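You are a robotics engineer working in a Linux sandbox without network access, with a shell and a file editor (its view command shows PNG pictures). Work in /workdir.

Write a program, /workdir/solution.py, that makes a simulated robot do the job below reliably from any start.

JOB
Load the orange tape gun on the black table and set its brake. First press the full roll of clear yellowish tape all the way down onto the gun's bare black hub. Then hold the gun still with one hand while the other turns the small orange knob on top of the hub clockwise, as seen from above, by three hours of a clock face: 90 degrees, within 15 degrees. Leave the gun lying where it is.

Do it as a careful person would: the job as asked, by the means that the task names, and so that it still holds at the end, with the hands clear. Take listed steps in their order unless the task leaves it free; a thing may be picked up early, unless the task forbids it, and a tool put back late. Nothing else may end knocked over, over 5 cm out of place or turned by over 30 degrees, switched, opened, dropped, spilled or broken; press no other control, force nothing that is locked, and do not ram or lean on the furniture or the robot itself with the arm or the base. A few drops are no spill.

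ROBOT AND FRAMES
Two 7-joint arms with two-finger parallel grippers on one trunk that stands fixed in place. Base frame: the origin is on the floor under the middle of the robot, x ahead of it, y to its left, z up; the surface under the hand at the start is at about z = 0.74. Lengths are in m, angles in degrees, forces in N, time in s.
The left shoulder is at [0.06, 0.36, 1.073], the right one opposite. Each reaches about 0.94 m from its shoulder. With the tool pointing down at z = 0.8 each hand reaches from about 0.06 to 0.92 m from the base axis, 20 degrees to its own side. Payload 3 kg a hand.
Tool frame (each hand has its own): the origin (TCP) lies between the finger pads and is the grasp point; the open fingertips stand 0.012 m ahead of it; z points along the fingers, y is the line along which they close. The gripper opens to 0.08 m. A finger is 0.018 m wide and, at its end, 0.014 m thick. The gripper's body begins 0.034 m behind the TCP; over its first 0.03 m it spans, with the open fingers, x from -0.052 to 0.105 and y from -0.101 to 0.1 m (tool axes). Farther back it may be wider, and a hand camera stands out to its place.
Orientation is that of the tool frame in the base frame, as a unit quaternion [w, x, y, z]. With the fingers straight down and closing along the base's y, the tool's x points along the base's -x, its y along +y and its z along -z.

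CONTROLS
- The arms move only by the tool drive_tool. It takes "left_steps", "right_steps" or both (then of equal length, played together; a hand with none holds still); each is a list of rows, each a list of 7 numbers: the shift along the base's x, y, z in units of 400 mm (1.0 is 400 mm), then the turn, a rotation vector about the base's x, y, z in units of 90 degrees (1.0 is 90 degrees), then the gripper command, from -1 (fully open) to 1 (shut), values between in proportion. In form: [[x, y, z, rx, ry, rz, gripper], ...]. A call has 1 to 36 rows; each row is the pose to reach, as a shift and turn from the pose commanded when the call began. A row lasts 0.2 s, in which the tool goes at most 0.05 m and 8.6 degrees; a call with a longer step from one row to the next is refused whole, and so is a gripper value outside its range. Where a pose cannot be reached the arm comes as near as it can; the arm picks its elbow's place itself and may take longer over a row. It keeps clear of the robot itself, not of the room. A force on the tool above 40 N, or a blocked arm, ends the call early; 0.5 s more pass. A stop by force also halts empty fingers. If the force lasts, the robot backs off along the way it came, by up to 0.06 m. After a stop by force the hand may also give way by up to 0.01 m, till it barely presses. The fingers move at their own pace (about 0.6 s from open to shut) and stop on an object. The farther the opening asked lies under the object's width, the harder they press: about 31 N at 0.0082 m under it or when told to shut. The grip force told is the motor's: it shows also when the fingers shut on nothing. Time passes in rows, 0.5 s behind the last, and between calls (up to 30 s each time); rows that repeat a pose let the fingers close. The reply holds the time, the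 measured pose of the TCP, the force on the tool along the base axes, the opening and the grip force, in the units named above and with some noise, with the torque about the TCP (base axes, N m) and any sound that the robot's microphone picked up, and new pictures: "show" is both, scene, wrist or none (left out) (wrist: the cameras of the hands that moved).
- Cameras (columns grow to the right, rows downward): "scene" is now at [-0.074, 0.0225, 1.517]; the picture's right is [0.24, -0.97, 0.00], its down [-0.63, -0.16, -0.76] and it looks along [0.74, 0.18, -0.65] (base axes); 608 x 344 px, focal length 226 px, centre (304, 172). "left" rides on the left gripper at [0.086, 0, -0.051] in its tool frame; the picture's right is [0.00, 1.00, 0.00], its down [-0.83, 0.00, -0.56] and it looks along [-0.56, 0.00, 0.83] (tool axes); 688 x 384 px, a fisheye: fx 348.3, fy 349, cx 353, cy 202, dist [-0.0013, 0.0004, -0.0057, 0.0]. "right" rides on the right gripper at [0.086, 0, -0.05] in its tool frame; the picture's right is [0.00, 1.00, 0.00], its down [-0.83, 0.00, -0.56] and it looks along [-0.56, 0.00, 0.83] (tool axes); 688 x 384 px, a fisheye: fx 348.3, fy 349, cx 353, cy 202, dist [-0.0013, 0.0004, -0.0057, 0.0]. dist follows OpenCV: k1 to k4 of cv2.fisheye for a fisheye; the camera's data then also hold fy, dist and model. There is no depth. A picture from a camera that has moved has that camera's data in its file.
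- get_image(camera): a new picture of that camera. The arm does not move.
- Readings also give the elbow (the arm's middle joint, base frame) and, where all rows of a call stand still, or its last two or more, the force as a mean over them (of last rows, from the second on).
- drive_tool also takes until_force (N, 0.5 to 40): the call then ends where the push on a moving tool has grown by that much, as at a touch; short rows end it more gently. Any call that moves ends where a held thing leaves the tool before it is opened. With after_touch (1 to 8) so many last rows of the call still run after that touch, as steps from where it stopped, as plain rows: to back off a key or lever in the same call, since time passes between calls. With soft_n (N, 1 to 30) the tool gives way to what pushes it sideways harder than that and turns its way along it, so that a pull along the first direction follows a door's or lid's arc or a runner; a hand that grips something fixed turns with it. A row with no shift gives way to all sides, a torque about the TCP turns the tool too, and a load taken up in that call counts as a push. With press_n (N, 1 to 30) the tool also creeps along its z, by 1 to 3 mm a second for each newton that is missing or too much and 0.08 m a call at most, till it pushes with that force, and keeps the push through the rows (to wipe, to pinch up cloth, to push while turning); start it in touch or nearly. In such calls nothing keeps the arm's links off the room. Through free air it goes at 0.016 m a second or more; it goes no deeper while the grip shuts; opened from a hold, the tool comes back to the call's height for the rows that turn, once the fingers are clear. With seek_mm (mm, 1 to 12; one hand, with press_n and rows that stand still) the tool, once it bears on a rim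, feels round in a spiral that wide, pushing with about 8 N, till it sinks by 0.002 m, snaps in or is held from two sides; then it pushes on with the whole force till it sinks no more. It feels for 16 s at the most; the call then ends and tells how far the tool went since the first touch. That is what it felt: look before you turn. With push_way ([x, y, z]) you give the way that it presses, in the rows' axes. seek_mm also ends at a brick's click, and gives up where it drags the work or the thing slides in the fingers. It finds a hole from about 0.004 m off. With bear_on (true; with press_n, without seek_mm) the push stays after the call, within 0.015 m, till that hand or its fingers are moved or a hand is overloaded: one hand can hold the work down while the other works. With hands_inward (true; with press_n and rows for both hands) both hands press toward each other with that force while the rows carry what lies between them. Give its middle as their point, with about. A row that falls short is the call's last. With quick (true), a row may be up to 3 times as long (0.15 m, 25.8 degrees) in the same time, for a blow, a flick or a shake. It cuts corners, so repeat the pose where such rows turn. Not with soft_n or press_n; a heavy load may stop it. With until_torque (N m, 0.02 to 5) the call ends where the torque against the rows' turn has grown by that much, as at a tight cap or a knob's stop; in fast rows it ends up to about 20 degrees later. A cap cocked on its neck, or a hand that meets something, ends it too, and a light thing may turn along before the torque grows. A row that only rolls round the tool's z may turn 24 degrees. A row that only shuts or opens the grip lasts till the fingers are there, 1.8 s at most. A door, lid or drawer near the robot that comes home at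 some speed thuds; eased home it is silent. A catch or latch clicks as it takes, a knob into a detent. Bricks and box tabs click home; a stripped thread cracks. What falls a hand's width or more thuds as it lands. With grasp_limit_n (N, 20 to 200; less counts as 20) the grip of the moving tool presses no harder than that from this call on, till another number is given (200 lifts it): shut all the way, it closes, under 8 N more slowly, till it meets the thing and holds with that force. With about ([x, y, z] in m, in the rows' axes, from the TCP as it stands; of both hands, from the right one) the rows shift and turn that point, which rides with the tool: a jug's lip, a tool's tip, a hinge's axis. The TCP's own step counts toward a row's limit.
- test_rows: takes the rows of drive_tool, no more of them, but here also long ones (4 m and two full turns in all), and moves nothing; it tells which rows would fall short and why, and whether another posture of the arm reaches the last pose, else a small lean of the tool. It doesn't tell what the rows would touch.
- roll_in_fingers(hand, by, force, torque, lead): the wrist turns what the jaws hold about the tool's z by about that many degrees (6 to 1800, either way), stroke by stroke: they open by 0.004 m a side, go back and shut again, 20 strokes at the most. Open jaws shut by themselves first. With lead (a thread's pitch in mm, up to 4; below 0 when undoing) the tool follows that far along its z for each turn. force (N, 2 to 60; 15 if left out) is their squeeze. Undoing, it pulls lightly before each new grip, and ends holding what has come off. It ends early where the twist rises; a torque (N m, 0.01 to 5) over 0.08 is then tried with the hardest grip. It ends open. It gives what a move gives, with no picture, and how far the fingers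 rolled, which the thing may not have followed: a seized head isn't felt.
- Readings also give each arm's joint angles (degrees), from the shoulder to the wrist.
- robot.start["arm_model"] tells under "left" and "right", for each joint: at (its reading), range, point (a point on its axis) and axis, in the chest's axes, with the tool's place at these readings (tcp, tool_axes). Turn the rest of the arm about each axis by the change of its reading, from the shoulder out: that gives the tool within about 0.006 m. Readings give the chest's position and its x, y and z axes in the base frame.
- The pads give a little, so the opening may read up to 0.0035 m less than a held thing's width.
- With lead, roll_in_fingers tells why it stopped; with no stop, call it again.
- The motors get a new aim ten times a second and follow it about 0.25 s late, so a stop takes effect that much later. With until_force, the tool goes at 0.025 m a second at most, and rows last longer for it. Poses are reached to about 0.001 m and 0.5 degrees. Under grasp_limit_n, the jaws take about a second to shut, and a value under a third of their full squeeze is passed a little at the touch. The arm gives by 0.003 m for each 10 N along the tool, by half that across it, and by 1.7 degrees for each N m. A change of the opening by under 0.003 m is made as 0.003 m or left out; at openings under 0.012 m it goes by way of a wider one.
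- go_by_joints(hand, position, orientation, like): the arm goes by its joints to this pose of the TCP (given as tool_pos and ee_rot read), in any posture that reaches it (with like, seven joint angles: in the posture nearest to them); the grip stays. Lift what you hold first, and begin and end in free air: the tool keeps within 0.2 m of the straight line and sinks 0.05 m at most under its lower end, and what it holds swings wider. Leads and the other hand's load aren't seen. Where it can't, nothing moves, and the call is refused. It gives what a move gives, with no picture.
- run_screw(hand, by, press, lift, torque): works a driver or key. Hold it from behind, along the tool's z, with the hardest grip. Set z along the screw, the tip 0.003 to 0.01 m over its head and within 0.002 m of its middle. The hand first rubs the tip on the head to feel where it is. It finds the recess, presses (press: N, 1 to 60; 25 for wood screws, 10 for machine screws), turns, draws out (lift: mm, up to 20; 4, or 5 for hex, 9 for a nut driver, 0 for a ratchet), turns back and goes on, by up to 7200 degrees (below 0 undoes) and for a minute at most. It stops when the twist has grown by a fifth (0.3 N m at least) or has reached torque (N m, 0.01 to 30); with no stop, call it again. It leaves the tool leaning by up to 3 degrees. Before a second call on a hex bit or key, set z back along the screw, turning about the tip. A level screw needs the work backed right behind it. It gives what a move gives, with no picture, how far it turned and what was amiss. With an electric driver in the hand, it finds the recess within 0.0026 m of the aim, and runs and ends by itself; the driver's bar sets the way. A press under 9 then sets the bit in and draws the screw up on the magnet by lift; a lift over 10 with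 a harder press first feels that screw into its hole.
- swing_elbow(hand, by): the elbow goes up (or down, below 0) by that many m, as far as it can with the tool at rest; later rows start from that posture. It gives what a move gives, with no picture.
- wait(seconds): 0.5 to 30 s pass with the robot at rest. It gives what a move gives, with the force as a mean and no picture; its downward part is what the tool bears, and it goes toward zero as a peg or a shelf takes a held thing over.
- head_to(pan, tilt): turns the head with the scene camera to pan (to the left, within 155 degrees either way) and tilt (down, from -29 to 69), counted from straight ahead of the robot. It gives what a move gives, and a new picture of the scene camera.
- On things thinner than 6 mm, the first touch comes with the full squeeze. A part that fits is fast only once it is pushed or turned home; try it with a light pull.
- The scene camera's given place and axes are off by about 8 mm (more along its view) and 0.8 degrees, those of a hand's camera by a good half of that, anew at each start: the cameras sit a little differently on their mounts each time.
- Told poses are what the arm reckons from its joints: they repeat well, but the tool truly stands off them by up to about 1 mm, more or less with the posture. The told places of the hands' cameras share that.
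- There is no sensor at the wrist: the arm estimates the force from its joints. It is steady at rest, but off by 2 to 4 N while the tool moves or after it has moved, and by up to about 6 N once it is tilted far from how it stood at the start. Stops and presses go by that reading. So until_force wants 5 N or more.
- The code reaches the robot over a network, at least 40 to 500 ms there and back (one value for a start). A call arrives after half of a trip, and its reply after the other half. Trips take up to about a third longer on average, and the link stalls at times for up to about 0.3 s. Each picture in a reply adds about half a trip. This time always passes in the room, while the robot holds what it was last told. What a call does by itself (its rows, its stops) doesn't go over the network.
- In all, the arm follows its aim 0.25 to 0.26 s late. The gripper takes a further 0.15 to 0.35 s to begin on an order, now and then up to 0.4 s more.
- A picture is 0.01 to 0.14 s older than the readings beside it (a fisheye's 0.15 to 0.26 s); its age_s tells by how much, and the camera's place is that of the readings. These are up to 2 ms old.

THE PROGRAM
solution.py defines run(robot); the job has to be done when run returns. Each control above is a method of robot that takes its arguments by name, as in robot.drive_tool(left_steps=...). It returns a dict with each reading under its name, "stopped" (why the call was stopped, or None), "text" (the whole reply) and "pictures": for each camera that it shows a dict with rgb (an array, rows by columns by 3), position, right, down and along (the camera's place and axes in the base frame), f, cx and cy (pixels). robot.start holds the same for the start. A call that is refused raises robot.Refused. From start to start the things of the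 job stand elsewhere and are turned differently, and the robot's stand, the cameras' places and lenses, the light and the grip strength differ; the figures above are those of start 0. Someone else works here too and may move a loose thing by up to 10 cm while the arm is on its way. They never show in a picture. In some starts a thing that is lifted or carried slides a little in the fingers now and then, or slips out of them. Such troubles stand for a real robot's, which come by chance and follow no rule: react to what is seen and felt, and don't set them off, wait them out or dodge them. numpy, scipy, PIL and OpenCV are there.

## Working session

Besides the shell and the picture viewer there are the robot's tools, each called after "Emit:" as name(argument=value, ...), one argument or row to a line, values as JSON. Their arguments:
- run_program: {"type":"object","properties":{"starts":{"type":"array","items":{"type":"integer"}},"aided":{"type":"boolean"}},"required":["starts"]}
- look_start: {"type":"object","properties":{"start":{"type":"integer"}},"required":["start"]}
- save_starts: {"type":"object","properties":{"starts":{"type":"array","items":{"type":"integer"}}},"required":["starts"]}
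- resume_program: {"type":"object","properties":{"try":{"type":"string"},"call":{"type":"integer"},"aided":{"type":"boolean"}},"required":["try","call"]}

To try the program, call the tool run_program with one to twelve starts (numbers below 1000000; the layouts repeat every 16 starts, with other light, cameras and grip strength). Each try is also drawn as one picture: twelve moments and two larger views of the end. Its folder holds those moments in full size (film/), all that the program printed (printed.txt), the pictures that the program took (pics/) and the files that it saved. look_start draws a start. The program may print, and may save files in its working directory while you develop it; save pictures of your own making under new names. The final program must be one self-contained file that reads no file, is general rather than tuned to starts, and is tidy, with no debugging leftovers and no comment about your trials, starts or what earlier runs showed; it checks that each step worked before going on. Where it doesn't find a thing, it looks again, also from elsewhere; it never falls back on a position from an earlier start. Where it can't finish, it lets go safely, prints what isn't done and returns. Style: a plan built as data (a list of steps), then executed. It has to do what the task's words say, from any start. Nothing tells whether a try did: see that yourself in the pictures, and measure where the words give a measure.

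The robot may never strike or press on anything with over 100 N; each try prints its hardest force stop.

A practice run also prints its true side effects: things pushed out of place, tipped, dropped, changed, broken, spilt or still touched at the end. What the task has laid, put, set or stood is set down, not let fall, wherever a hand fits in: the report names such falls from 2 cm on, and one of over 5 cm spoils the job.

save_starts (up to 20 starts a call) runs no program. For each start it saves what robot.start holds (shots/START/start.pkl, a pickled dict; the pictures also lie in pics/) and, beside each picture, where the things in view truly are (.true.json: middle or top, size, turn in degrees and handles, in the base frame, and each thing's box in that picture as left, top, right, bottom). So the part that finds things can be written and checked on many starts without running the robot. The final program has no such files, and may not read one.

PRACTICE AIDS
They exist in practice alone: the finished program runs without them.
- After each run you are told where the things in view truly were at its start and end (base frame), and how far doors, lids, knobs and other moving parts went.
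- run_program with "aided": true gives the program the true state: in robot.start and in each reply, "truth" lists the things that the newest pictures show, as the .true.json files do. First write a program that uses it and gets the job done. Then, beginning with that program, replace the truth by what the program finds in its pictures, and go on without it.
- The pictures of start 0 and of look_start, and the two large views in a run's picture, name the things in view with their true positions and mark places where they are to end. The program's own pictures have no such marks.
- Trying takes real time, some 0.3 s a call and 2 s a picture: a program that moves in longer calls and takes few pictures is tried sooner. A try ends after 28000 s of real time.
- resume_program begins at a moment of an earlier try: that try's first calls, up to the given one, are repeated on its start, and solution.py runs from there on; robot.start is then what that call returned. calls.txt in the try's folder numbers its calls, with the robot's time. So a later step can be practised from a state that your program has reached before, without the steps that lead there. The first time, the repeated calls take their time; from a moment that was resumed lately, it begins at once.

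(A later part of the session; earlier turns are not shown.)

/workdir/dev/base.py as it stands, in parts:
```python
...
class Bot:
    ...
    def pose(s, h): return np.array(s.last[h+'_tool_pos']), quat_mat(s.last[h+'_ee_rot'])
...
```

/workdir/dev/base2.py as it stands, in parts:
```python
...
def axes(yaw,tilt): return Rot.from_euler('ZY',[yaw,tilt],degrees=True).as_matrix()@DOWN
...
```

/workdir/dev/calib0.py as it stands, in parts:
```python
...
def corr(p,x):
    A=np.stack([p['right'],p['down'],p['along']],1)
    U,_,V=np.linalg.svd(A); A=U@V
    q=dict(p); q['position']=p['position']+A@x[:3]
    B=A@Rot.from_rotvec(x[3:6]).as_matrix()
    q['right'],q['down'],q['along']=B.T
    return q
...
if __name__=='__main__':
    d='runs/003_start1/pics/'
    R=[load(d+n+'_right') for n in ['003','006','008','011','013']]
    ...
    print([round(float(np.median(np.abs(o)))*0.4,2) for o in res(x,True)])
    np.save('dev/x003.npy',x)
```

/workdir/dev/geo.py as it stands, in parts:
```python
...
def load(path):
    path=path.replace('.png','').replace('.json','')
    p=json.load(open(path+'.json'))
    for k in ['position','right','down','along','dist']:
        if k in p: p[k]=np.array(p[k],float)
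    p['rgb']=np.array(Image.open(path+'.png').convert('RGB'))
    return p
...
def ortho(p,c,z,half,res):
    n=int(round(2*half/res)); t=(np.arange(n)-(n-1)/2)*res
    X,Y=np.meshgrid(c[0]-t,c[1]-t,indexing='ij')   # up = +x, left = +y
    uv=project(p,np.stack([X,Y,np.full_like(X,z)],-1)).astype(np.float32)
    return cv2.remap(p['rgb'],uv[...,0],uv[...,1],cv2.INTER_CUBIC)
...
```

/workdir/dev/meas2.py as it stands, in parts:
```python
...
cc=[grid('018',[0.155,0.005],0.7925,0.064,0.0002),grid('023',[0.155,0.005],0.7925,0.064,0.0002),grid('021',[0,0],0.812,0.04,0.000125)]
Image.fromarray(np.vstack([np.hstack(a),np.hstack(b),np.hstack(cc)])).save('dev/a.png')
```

View /workdir/dev/m1.png

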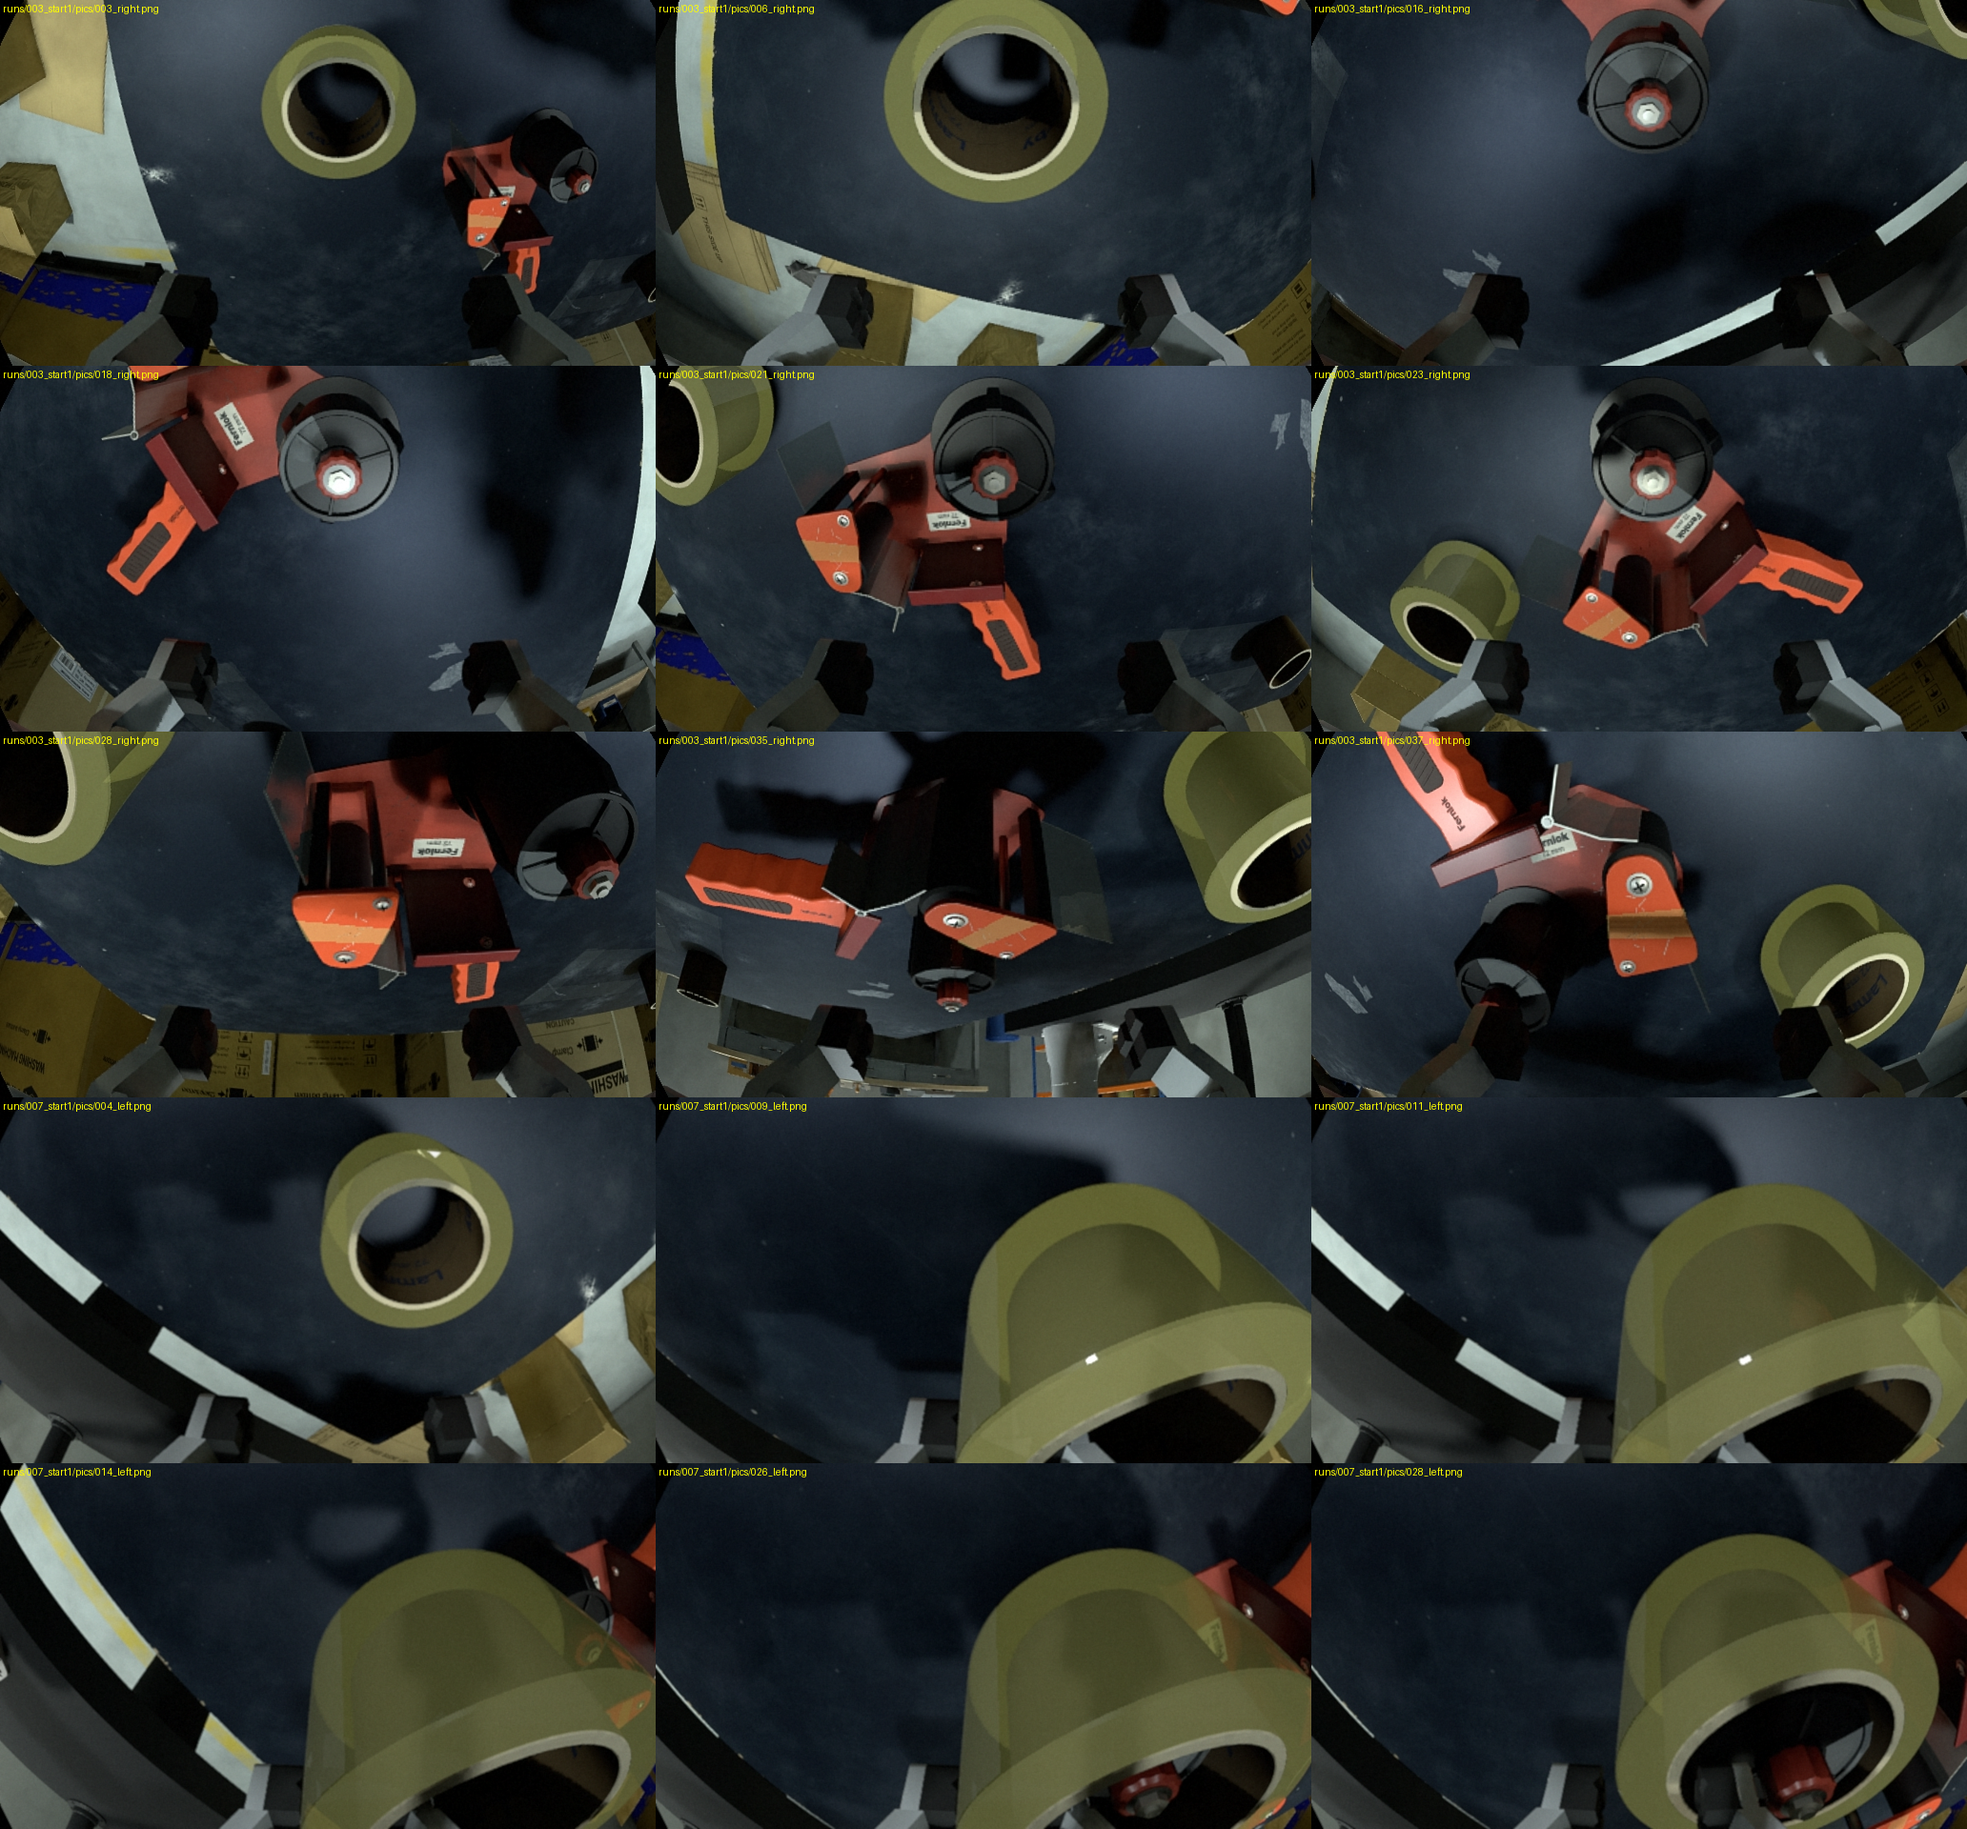

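View /workdir/dev/m2.png

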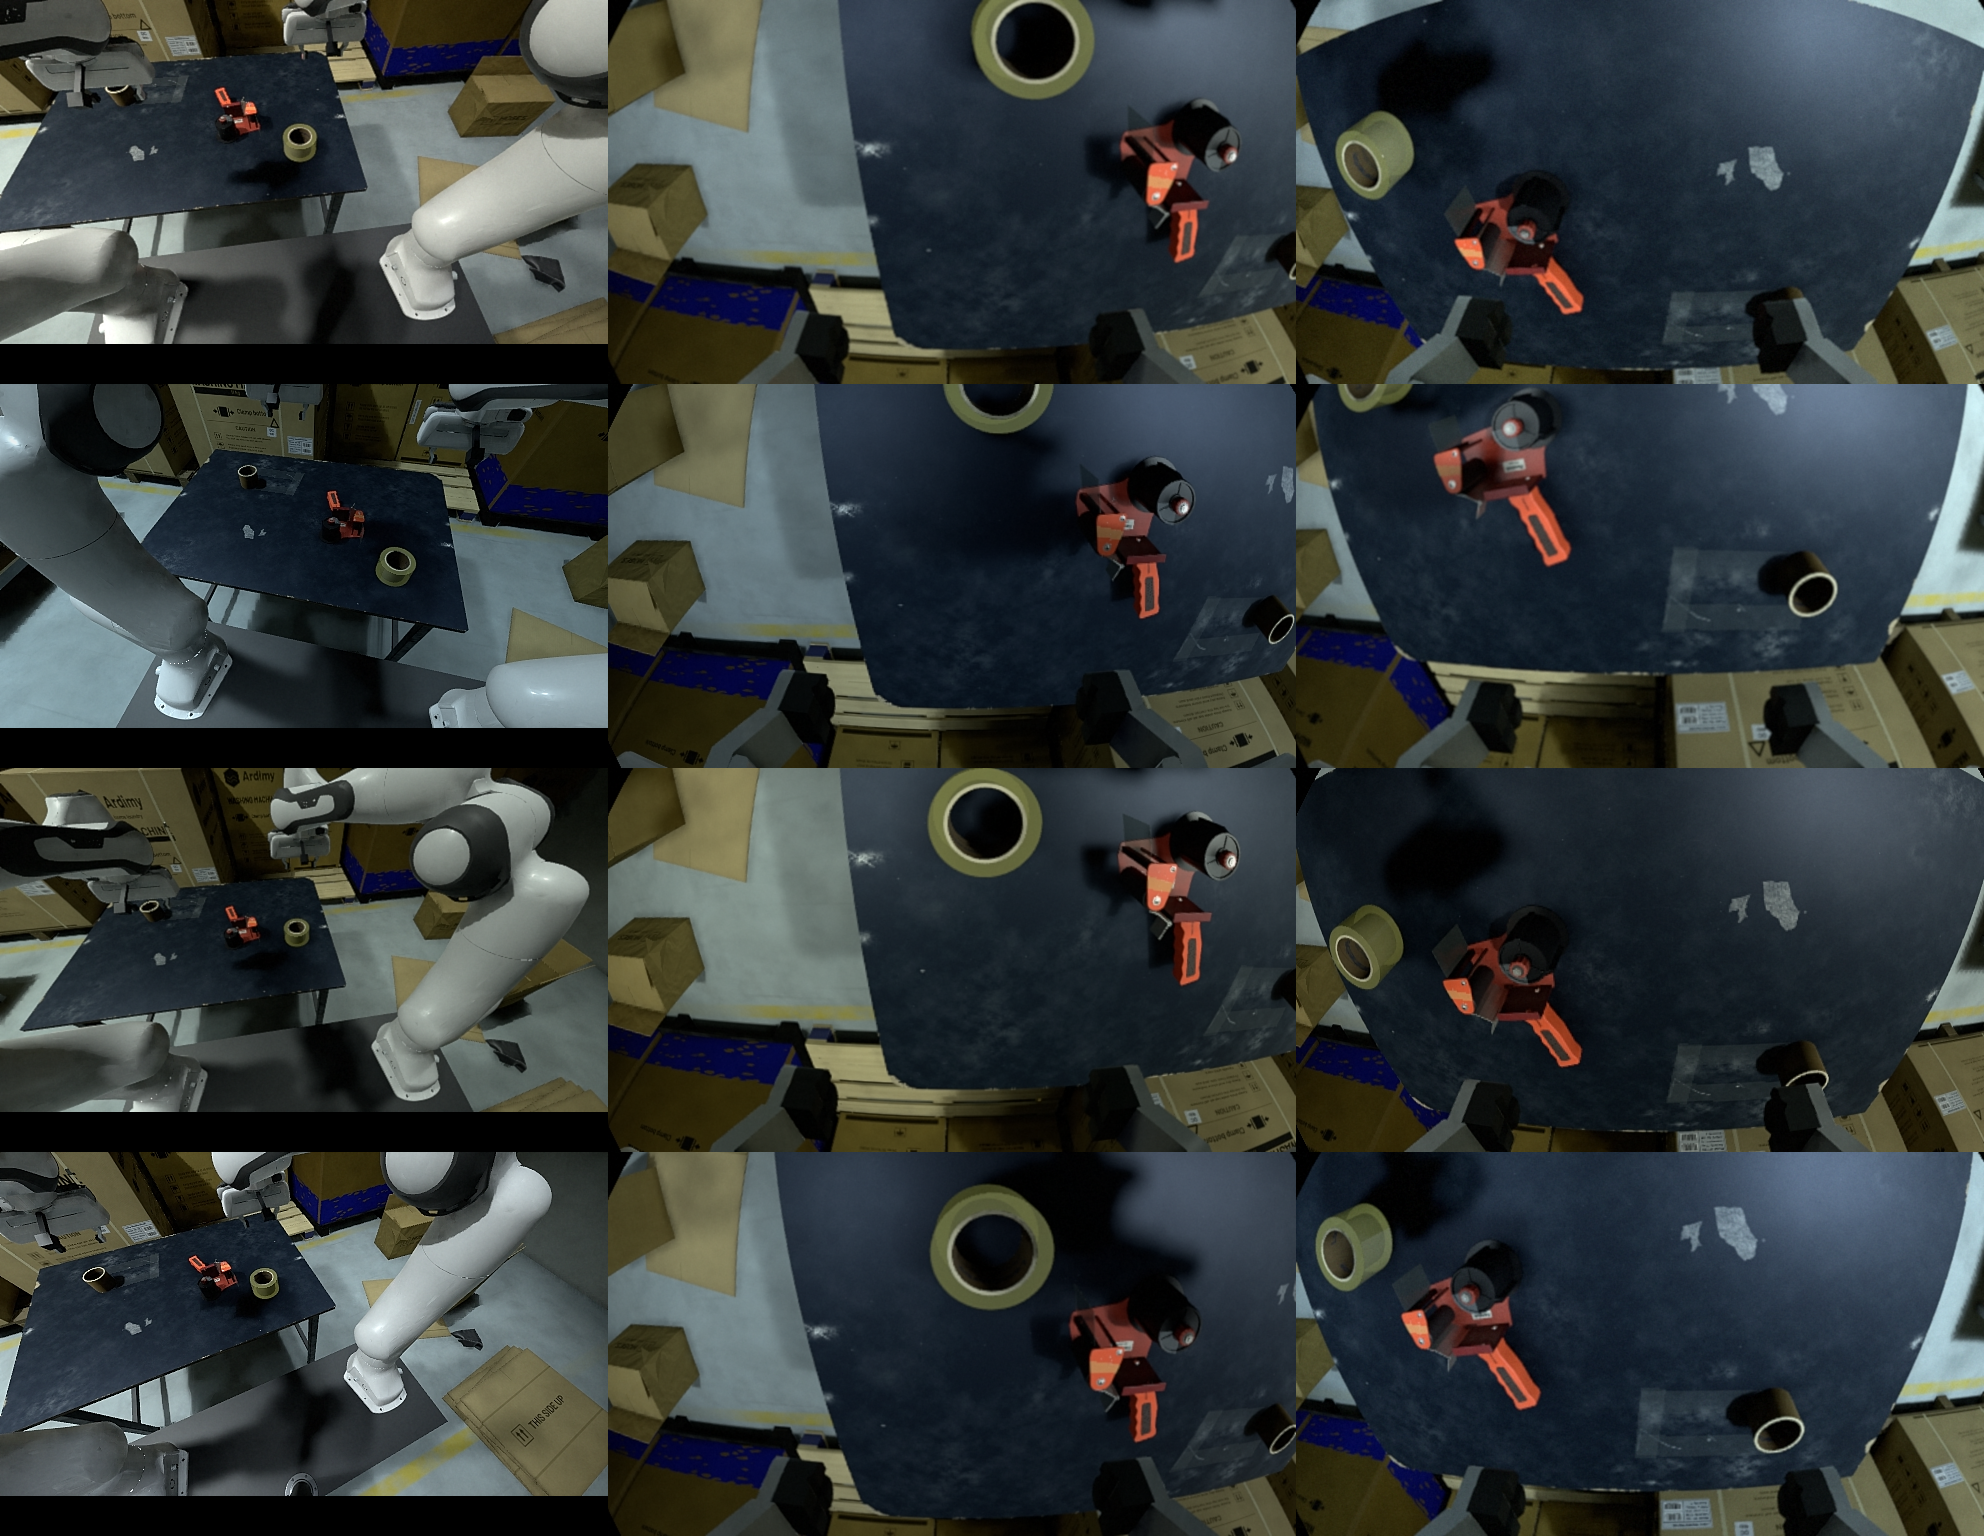

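```bash
cd /workdir; cat shots/1/pics/000_left.true.json | head -c 1500; echo; cat > dev/o1.py <<'E'
import sys; sys.path.insert(0,'dev')
from calib0 import *
x=np.load('dev/x003.npy'); print(x)
d='runs/003_start1/pics/'
hub=x[9:11]
def grid(im,c,half,res):
    im=im.copy(); n=im.shape[0]
    for v in np.arange(-0.3,0.3,0.01):
        r=int(round((c[0]-v)/res+(n-1)/2)); q=int(round((c[1]-v)/res+(n-1)/2))
        if 0<=r<n: cv2.line(im,(0,r),(8,r),(0,255,0)); cv2.putText(im,'%d'%round(v*1000),(10,r+4),0,0.4,(0,255,0))
        if 0<=q<n: cv2.line(im,(q,0),(q,8),(0,255,0)); cv2.putText(im,'%d'%round(v*1000),(q-12,20),0,0.4,(0,255,0))
    return im
rows=[]
for c,z,half,res,ns in [((0.045,-0.098),0.8243,0.04,0.000125,['021','028','037']),((0.16,0.01),0.792,0.064,0.0002,['018','021','037'])]:
    rows.append(np.hstack([grid(ortho(corr(load(d+n+'_right'),x),hub+c,z,half,res),c,half,res) for n in ns]))
Image.fromarray(np.vstack(rows)).save('dev/a.png')
E
python3 dev/o1.py
```

```text
{"time_s": 0.0, "things": [{"name": "clear tape roll", "centre": [0.547, -0.162, 0.776], "size": [0.116, 0.116, 0.072], "yaw": 98.0, "tilt": 0, "foot_top_z": [0.74, 0.812], "box": [23, 25, 121, 133]}, {"name": "orange tape gun hub", "top": [0.597, 0.072, 0.746], "size": [0.122, 0.122], "yaw": -90.0}, {"name": "orange tape gun", "centre": [0.687, 0.034, 0.782], "size": [0.164, 0.241, 0.084], "yaw": -90.0, "tilt": 0, "foot_top_z": [0.74, 0.825], "box": [115, 86, 264, 234]}, {"name": "orange gun brake knob", "centre": [0.597, 0.072, 0.823], "handles": [[0.597, 0.072, 0.824]], "moves": "turns", "axis": [0.0, 0.0, -1.0], "pivot": [0.597, 0.072, 0.74], "now": 0.0, "shut_open": [0.0, 180.0], "box": [180, 92, 204, 115]}, {"name": "third clear tape length", "centre": [0.497, -0.135, 0.776], "moves": "turns",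 "axis": [0.0, 0.0, -1.0], "pivot": [0.502, -0.125, 0.776], "now": 0.0, "shut_open": [0.0, 140.0], "box": [54, 34, 95, 56]}, {"name": "second clear tape length", "centre": [0.51, -0.118, 0.776], "moves": "turns", "axis": [0.0, 0.0, -1.0], "pivot": [0.519, -0.111, 0.776], "now": -0.0, "shut_open": [0.0, 140.0], "box": [62, 39, 105, 65]}, {"name": "first clear tape length", "centre": [0.529, -0.108, 0.776], "moves": "turns", "axis": [0.0, 0.0, -1.0], "pivot": [0.539, -0.104, 0.776], "now": -0.0, "shut_open": [0.0, 140.0], "box": [72, 49, 110, 77]}, {"name": "orange gun wiper", "centre": [0.596, -0.047, 0.782], "moves": "turns", "axis": [0.0, 0.0, -1.0], "pivot": [0.617, -0.042, 0.78]
[-0.00131577  0.00552193  0.00361339 -0.0047843   0.004933   -0.01009732
  0.54731504 -0.16205125  0.81200963  0.59714411  0.07210504  0.83074377
  0.03825498  0.04239864  0.05796744  0.00787961]
```

View /workdir/dev/a.png

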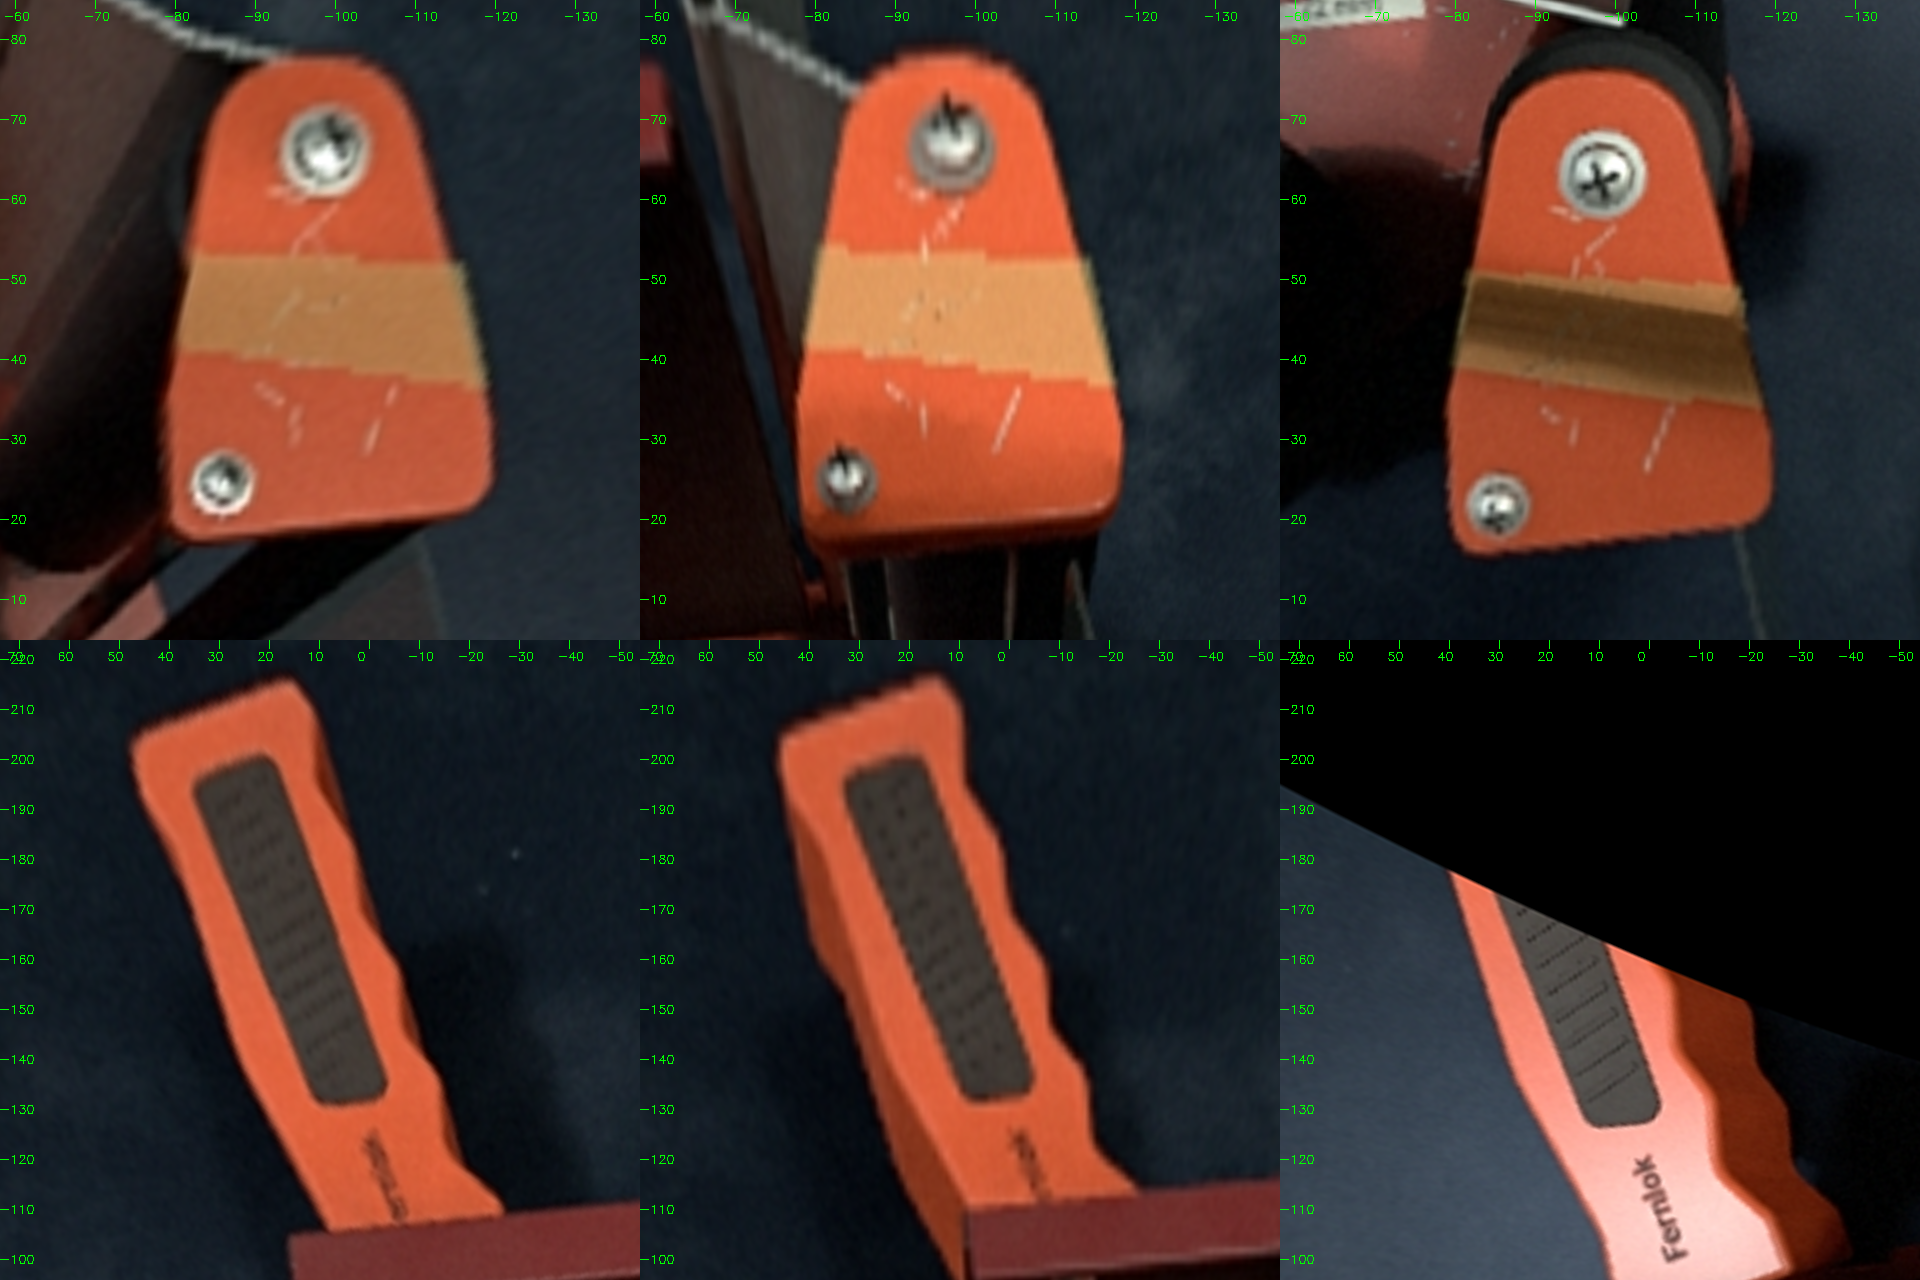

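```bash
cd /workdir; cat > dev/see.py <<'E'
import math
from typing import NamedTuple

import cv2
import numpy as np
from scipy.ndimage import gaussian_filter1d, map_coordinates
from scipy.optimize import least_squares
from scipy.spatial.transform import Rotation

TABLE_Z = 0.74
ROLL_HEIGHT, ROLL_RADIUS = 0.072, 0.058
CORE_INNER, CORE_OUTER = 0.0382, 0.0424
UP = np.array([0.0, 0.0, 1.0])
RED, OLIVE, BRIGHT = range(3)
ANY = math.inf


def heading(degrees):
    return np.array([math.cos(math.radians(degrees)), math.sin(math.radians(degrees)), 0.0])


class Pose(NamedTuple):
    place: np.ndarray
    axes: np.ndarray

    @staticmethod
    def on_table(x, y, yaw=0.0):
        return Pose(np.array([x, y, TABLE_Z]), Rotation.from_euler("z", yaw, degrees=True).as_matrix())

    @property
    def yaw(self):
        return math.degrees(math.atan2(self.axes[1, 0], self.axes[0, 0]))

    def point(self, local):
        return self.place + np.asarray(local) @ self.axes.T

    def local(self, points):
        return (np.asarray(points) - self.place) @ self.axes

    def nudged(self, change):
        return Pose(self.point(change[:3]), self.axes @ Rotation.from_rotvec(change[3:]).as_matrix())


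class View:
    def __init__(self, name, picture, mount=None):
        self.name, self.lens = name, picture
        u, _, v = np.linalg.svd(np.column_stack([picture[k] for k in ("right", "down", "along")]))
        self.told = Pose(np.array(picture["position"], float), u @ v)
        self.mount = np.zeros(6) if mount is None else mount
        r, g, b = np.moveaxis(np.asarray(picture["rgb"], np.float32), 2, 0)
        self.channels = np.stack([r - (g + b) / 2, 1.5 * g - 1.9 * b, (r + g + b) / 3])
        self.masks = {RED: np.clip(((r - g) / (r + g + b + 30) - 0.08) / 0.1, 0, 1),
                      OLIVE: np.clip((np.minimum(r, g) - b - 12) / 25, 0, 1)}

    def camera(self, mount=None):
        return self.told.nudged(self.mount if mount is None else mount)

    def project(self, points, mount=None):
        x, y, z = np.moveaxis(self.camera(mount).local(points), -1, 0)
        lens = self.lens
        if lens.get("model") == "fisheye":
            off_axis = np.maximum(np.hypot(x, y), 1e-9)
            angle = np.minimum(np.arctan2(off_axis, z), 1.4)
            scale = angle * np.polyval([*lens["dist"][::-1], 1], angle ** 2) / off_axis
        else:
            scale = 1 / np.maximum(z, 1e-6)
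        return np.stack([lens["cx"] + lens["f"] * x * scale, lens["cy"] + lens.get("fy", lens["f"]) * y * scale], -1)

    def shows(self, pixels, margin=0):
        rows, columns = self.channels.shape[1:]
        return np.all((pixels >= margin) & (pixels <= np.array([columns, rows]) - 1 - margin), axis=-1)

    def from_above(self, image, centre, cells, cell):
        steps = np.arange(-cells, cells + 1) * cell
        x, y = np.meshgrid(steps, steps, indexing="ij")
        pixels = self.project(centre + np.stack([x, y, 0 * x], -1))
        return map_coordinates(image, [pixels[..., 1], pixels[..., 0]], order=1)


def edge_rows(xy, normals, z, channel, slopes):
    """Rows of x, y, z, the normal (toward the side with less of the channel), channel, range of view slopes."""
    n = len(xy)
    return np.column_stack([xy, np.full(n, z), normals, np.zeros(n), np.tile([channel, *slopes], (n, 1))])


def arc(centre, radius, z, channel, falls, slopes=(-ANY, ANY), span=(0, 360), spacing=0.002):
    count = round(radius * math.radians(span[1] - span[0]) / spacing)
    angles = np.radians(np.linspace(*span, count, endpoint=False))
    outward = np.column_stack([np.cos(angles), np.sin(angles)])
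    return edge_rows(centre + radius * outward, falls * outward, z, channel, slopes)


def line(start, end, z, slopes=(-ANY, ANY)):
    """A straight edge with orange on its left."""
    way = np.subtract(end, start)
    count = max(2, round(np.linalg.norm(way) / 0.0025))
    right = np.array([way[1], -way[0]]) / np.linalg.norm(way)
    return edge_rows(np.linspace(start, end, count), np.tile(right, (count, 1)), z, RED, slopes)


def match_edges(view, edges, pose, reach):
    """Find the picture's edge across each model point. Returns points, pixels, normals and how many were due."""
    to_camera = pose.local(view.camera().place) - edges[:, :3]
    slope = np.sum(edges[:, 3:6] * to_camera, axis=1) / np.abs(to_camera[:, 2])
    pixels = view.project(pose.point(edges[:, :3]))
    due = (slope >= edges[:, 7]) & (slope <= edges[:, 8]) & view.shows(pixels, 3)
    edges, pixels = edges[due], pixels[due]
    points, normals = edges[:, :3], edges[:, 3:6]
    along = view.project(pose.point(points + 1e-4 * np.cross(UP, normals))) - pixels
    across = view.project(pose.point(points + 1e-4 * normals)) - pixels
    way = along[:, ::-1] * [1, -1] / np.linalg.norm(along, axis=1, keepdims=True)
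    way *= np.sign(np.sum(way * across, axis=1, keepdims=True))
    steps = np.arange(-reach - 2, reach + 2.01, 0.25)
    samples = pixels[:, None] + steps[:, None] * way[:, None]
    channel = np.broadcast_to(edges[:, 6:7], samples.shape[:2])
    profile = map_coordinates(view.channels, [channel, samples[..., 1], samples[..., 0]], order=1, mode="nearest")
    fall = -4 * gaussian_filter1d(profile, 3.5, axis=1, order=1, mode="nearest")
    peaks = (fall >= np.roll(fall, 1, 1)) & (fall > np.roll(fall, -1, 1)) & (np.abs(steps) <= reach)
    strength = np.where(peaks & (fall > 3), fall * (1 - 0.5 * np.abs(steps) / reach), 0)
    found = strength.max(axis=1, initial=0) > 0
    best = samples[np.arange(len(samples)), strength.argmax(axis=1)]
    return points[found], best[found], way[found], len(points)
E
cat > dev/model_fit.py <<'E'
import sys; sys.path.insert(0,'dev')
from see import *
from geo import load
x=np.load('dev/x003.npy')
d='runs/003_start1/pics/'
G=[View('right',load(d+n+'_right'),x[:6].copy()) for n in ['016','018','021','023','025','028','030','032','035','037','003']]
Rv=[View('right',load(d+n+'_right'),x[:6].copy()) for n in ['003','006','008','011','013']]
W=(-ANY,0.25); S=(-ANY,0.35); H=(-ANY,0.03)
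# primitives: name, kind, params(mm)
prims=[('front','line',[16.7,-83],[19.3,-113],'zp',W),('right','line',[34,-118],[66,-110],'zp',W),('left','line',[66,-84.5],[38,-79.3],'zp',W),
('left2','line',[32,-78.7],[22,-79],'zp',W),('round','arc',[64,-97.5],12.7,'zp',1,W,(-60,60)),('big','arc',[64.3,-97.7],5.5,'zs',-1,S,(0,360)),('small','arc',[22.8,-84.8],3.9,'zs',-1,S,(0,360)),
('iL','line',[134,11.5],[191,33],'zi',(-ANY,ANY)),('iE','line',[195.5,31],[198.5,22],'zi',(-ANY,ANY)),('iR','line',[196,17],[137,-4.5],'zi',(-ANY,ANY)),('iS','line',[129.5,0],[129,8],'zi',(-ANY,ANY)),
('hE','line',[213,17],[204,42],'zh',H),('hL','line',[190,42],[142,25.5],'zh',H),('hL2','line',[134,22],[112,11],'zh',H),
('washer','arc',[0,0],7.9,'zw',-1,W,(0,360)),('knob','arc',[0,0],10.8,'zk',1,H,(0,360))]
Z=dict(zp=85.,zs=85.3,zi=55.,zh=54.,zw=90.7,zk=89.5)
zs=list(Z)
def build(v):
    zz=dict(zip(zs,v[:len(zs)])); k=len(zs); out=[]; desc=[]
    for p in prims:
        if p[1]=='line':
            a,b=np.array(p[2],float),np.array(p[3],float); t=(b-a)/np.linalg.norm(b-a); n=np.array([t[1],-t[0]])
            cnt=max(2,round(np.linalg.norm(b-a)/2.5)); a=a+n*v[k]; b=b+n*v[k+1]; k+=2
            out.append(edge_rows(np.linspace(a,b,cnt)/1000,np.tile(n,(cnt,1)),zz[p[4]]/1000,RED,p[5])); desc.append((p[0],a.round(1),b.round(1)))
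        else:
            c=np.array(p[2],float)+(0 if p[0] in('washer','knob') else v[k:k+2]); r=p[3]+v[k+2]; k+=3
            cnt=round(p[3]*math.radians(p[7][1]-p[7][0])/1.5); an=np.radians(np.linspace(*p[7],cnt,endpoint=False)); o=np.column_stack([np.cos(an),np.sin(an)])
            out.append(edge_rows((c+r*o)/1000,p[5]*o,zz[p[4]]/1000,RED,p[6])); desc.append((p[0],c.round(1),round(r,2)))
    return np.vstack(out),desc,zz
nv=len(zs)+sum(2 if p[1]=='line' else 3 for p in prims)
v0=np.zeros(nv); v0[:len(zs)]=list(Z.values())
ROLL=np.vstack([arc((0,0),CORE_INNER,ROLL_HEIGHT,BRIGHT,-1,spacing=0.004),arc((0,0),CORE_OUTER,ROLL_HEIGHT,OLIVE,-1,spacing=0.004),arc((0,0),ROLL_RADIUS,ROLL_HEIGHT,OLIVE,1,H,spacing=0.004),arc((0,0),ROLL_RADIUS,0,OLIVE,1,(0.03,ANY),spacing=0.004)])
X=np.concatenate([x[:6]*1000,[597.1,72.1,547.3,-162.05],v0])
for reach in [6,4,3,2,2]:
    E,_,_=build(X[10:]); gp=Pose.on_table(*X[6:8]/1000); rp=Pose.on_table(*X[8:10]/1000)
    for v in G+Rv: v.mount=X[:6]/1000
    obs=[]
    for v in G:
        p,px,w,n=match_edges(v,E,gp,reach); idx=np.array([np.argmin(np.linalg.norm(E[:,:3]-q,axis=1)) for q in p]); obs.append((v,idx,px,w,n))
    ro=[(v,*match_edges(v,ROLL,rp,reach)) for v in Rv]
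    def res(X,split=False):
        E,_,_=build(X[10:]); gp=Pose.on_table(*X[6:8]/1000); rp=Pose.on_table(*X[8:10]/1000)
        o=[np.sum((v.project(gp.point(E[i,:3]),X[:6]/1000)-px)*w,1) for v,i,px,w,n in obs]+[np.sum((v.project(rp.point(p),X[:6]/1000)-px)*w,1) for v,p,px,w,n in ro]
        if split: return o
        return np.concatenate(o+[(X[10:]-v0)/5,X[:3]/4,X[3:6]/10])
    X=least_squares(res,X,loss='cauchy',f_scale=0.7).x
print(X[:10].round(2)); E,desc,zz=build(X[10:]); print({k:round(v,2) for k,v in zz.items()})
for q in desc: print(q)
print([(len(o),n[-1],round(float(np.median(abs(o))),2)) for o,n in zip(res(X,True),obs+ro)])
E
python3 dev/model_fit.py
```

```text
[  -1.48    5.4     3.83   -4.89    4.09   -5.52  597.07   72.09  547.32
 -162.07]
{'zp': np.float64(84.76), 'zs': np.float64(85.34), 'zi': np.float64(56.51), 'zh': np.float64(55.67), 'zw': np.float64(90.42), 'zk': np.float64(89.19)}
('front', array([ 16.4, -83. ]), array([  19.4, -113. ]))
('right', array([  34.1, -118.5]), array([  66.1, -110.4]))
('left', array([ 66. , -84.3]), array([ 38. , -79.2]))
('left2', array([ 32. , -78.7]), array([ 22. , -78.9]))
('round', array([ 62.8, -97.2]), np.float64(14.08))
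('big', array([ 64.1, -98.2]), np.float64(5.42))
('small', array([ 23.1, -85.1]), np.float64(3.81))
('iL', array([134. ,  11.5]), array([190.8,  33.5]))
('iE', array([191.5,  29.7]), array([194.9,  20.8]))
('iR', array([196.1,  16.7]), array([136.8,  -3.8]))
('iS', array([ 1.274e+02, -1.000e-01]), array([127.3,   7.9]))
('hE', array([210.5,  16.1]), array([201.3,  41. ]))
('hL', array([190.1,  41.8]), array([142.1,  25.1]))
('hL2', array([133.8,  22.4]), array([112.1,  10.8]))
('washer', array([0., 0.]), np.float64(7.8))
('knob', array([0., 0.]), np.float64(11.08))
[(47, 48, 1.02), (160, 160, 0.25), (170, 170, 0.25), (169, 170, 0.49), (148, 202, 0.25), (192, 207, 0.75), (181, 190, 0.49), (187, 196, 0.5), (183, 192, 0.25), (126, 166, 0.25), (176, 196, 0.25), (218, 218, 0.25), (207, 207, 0.25), (206, 206, 0.25), (205, 206, 0.25), (206, 206, 0.25)]
```

```bash
cd /workdir; cat >> dev/model_fit.py <<'E'
from PIL import Image
def overlay(v,E,pose,reach=3,S=3):
    im=cv2.resize(v.lens['rgb'],None,fx=S,fy=S,interpolation=cv2.INTER_CUBIC)
    p,px,w,n=match_edges(v,E,pose,reach); m=v.project(pose.point(p))
    for a,b in zip(m,px):
        cv2.circle(im,tuple(np.round(a*S+(S-1)/2).astype(int)),1,(0,255,0),-1); cv2.circle(im,tuple(np.round(b*S+(S-1)/2).astype(int)),1,(0,200,255),-1)
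    c=(m.mean(0)*S).astype(int); x0=np.clip(c[0]-450,0,im.shape[1]-900); y0=np.clip(c[1]-450,0,im.shape[0]-900)
    return im[y0:y0+900,x0:x0+900]
gp=Pose.on_table(*X[6:8]/1000)
Image.fromarray(np.vstack([np.hstack([overlay(G[i],E,gp) for i in r]) for r in [(2,3),(5,9)]])).save('dev/a.png')
E
python3 dev/model_fit.py | tail -1; grep -n "drive\|get_image" runs/003_start1/calls.txt | head -42 | cut -c1-110 | tail -28
```

```text
[(47, 48, 1.02), (160, 160, 0.25), (170, 170, 0.25), (169, 170, 0.49), (148, 202, 0.25), (192, 207, 0.75), (181, 190, 0.49), (187, 196, 0.5), (183, 192, 0.25), (126, 166, 0.25), (176, 196, 0.25), (218, 218, 0.25), (207, 207, 0.25), (206, 206, 0.25), (205, 206, 0.25), (206, 206, 0.25)]
15:15 20.7 s get_image
16:16 23.5 s drive_tool
17:17 23.6 s get_image
18:18 25.8 s drive_tool
19:19 25.9 s get_image
20:20 28.3 s drive_tool
21:21 28.3 s get_image
22:22 30.4 s drive_tool
23:23 30.4 s get_image
24:24 33.1 s drive_tool
25:25 33.1 s get_image
26:26 35.0 s drive_tool
27:27 35.0 s get_image
28:28 37.0 s drive_tool
29:29 37.1 s get_image
30:30 39.3 s drive_tool
31:31 39.4 s get_image
32:32 42.4 s drive_tool
33:33 45.6 s drive_tool
34:34 47.6 s drive_tool
35:35 47.6 s get_image
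36:36 51.6 s drive_tool
37:37 52.6 s drive_tool
38:38 52.7 s get_image
39:39 54.7 s drive_tool
40:40 54.8 s get_image
41:41 58.2 s drive_tool
42:42 58.2 s get_image
```

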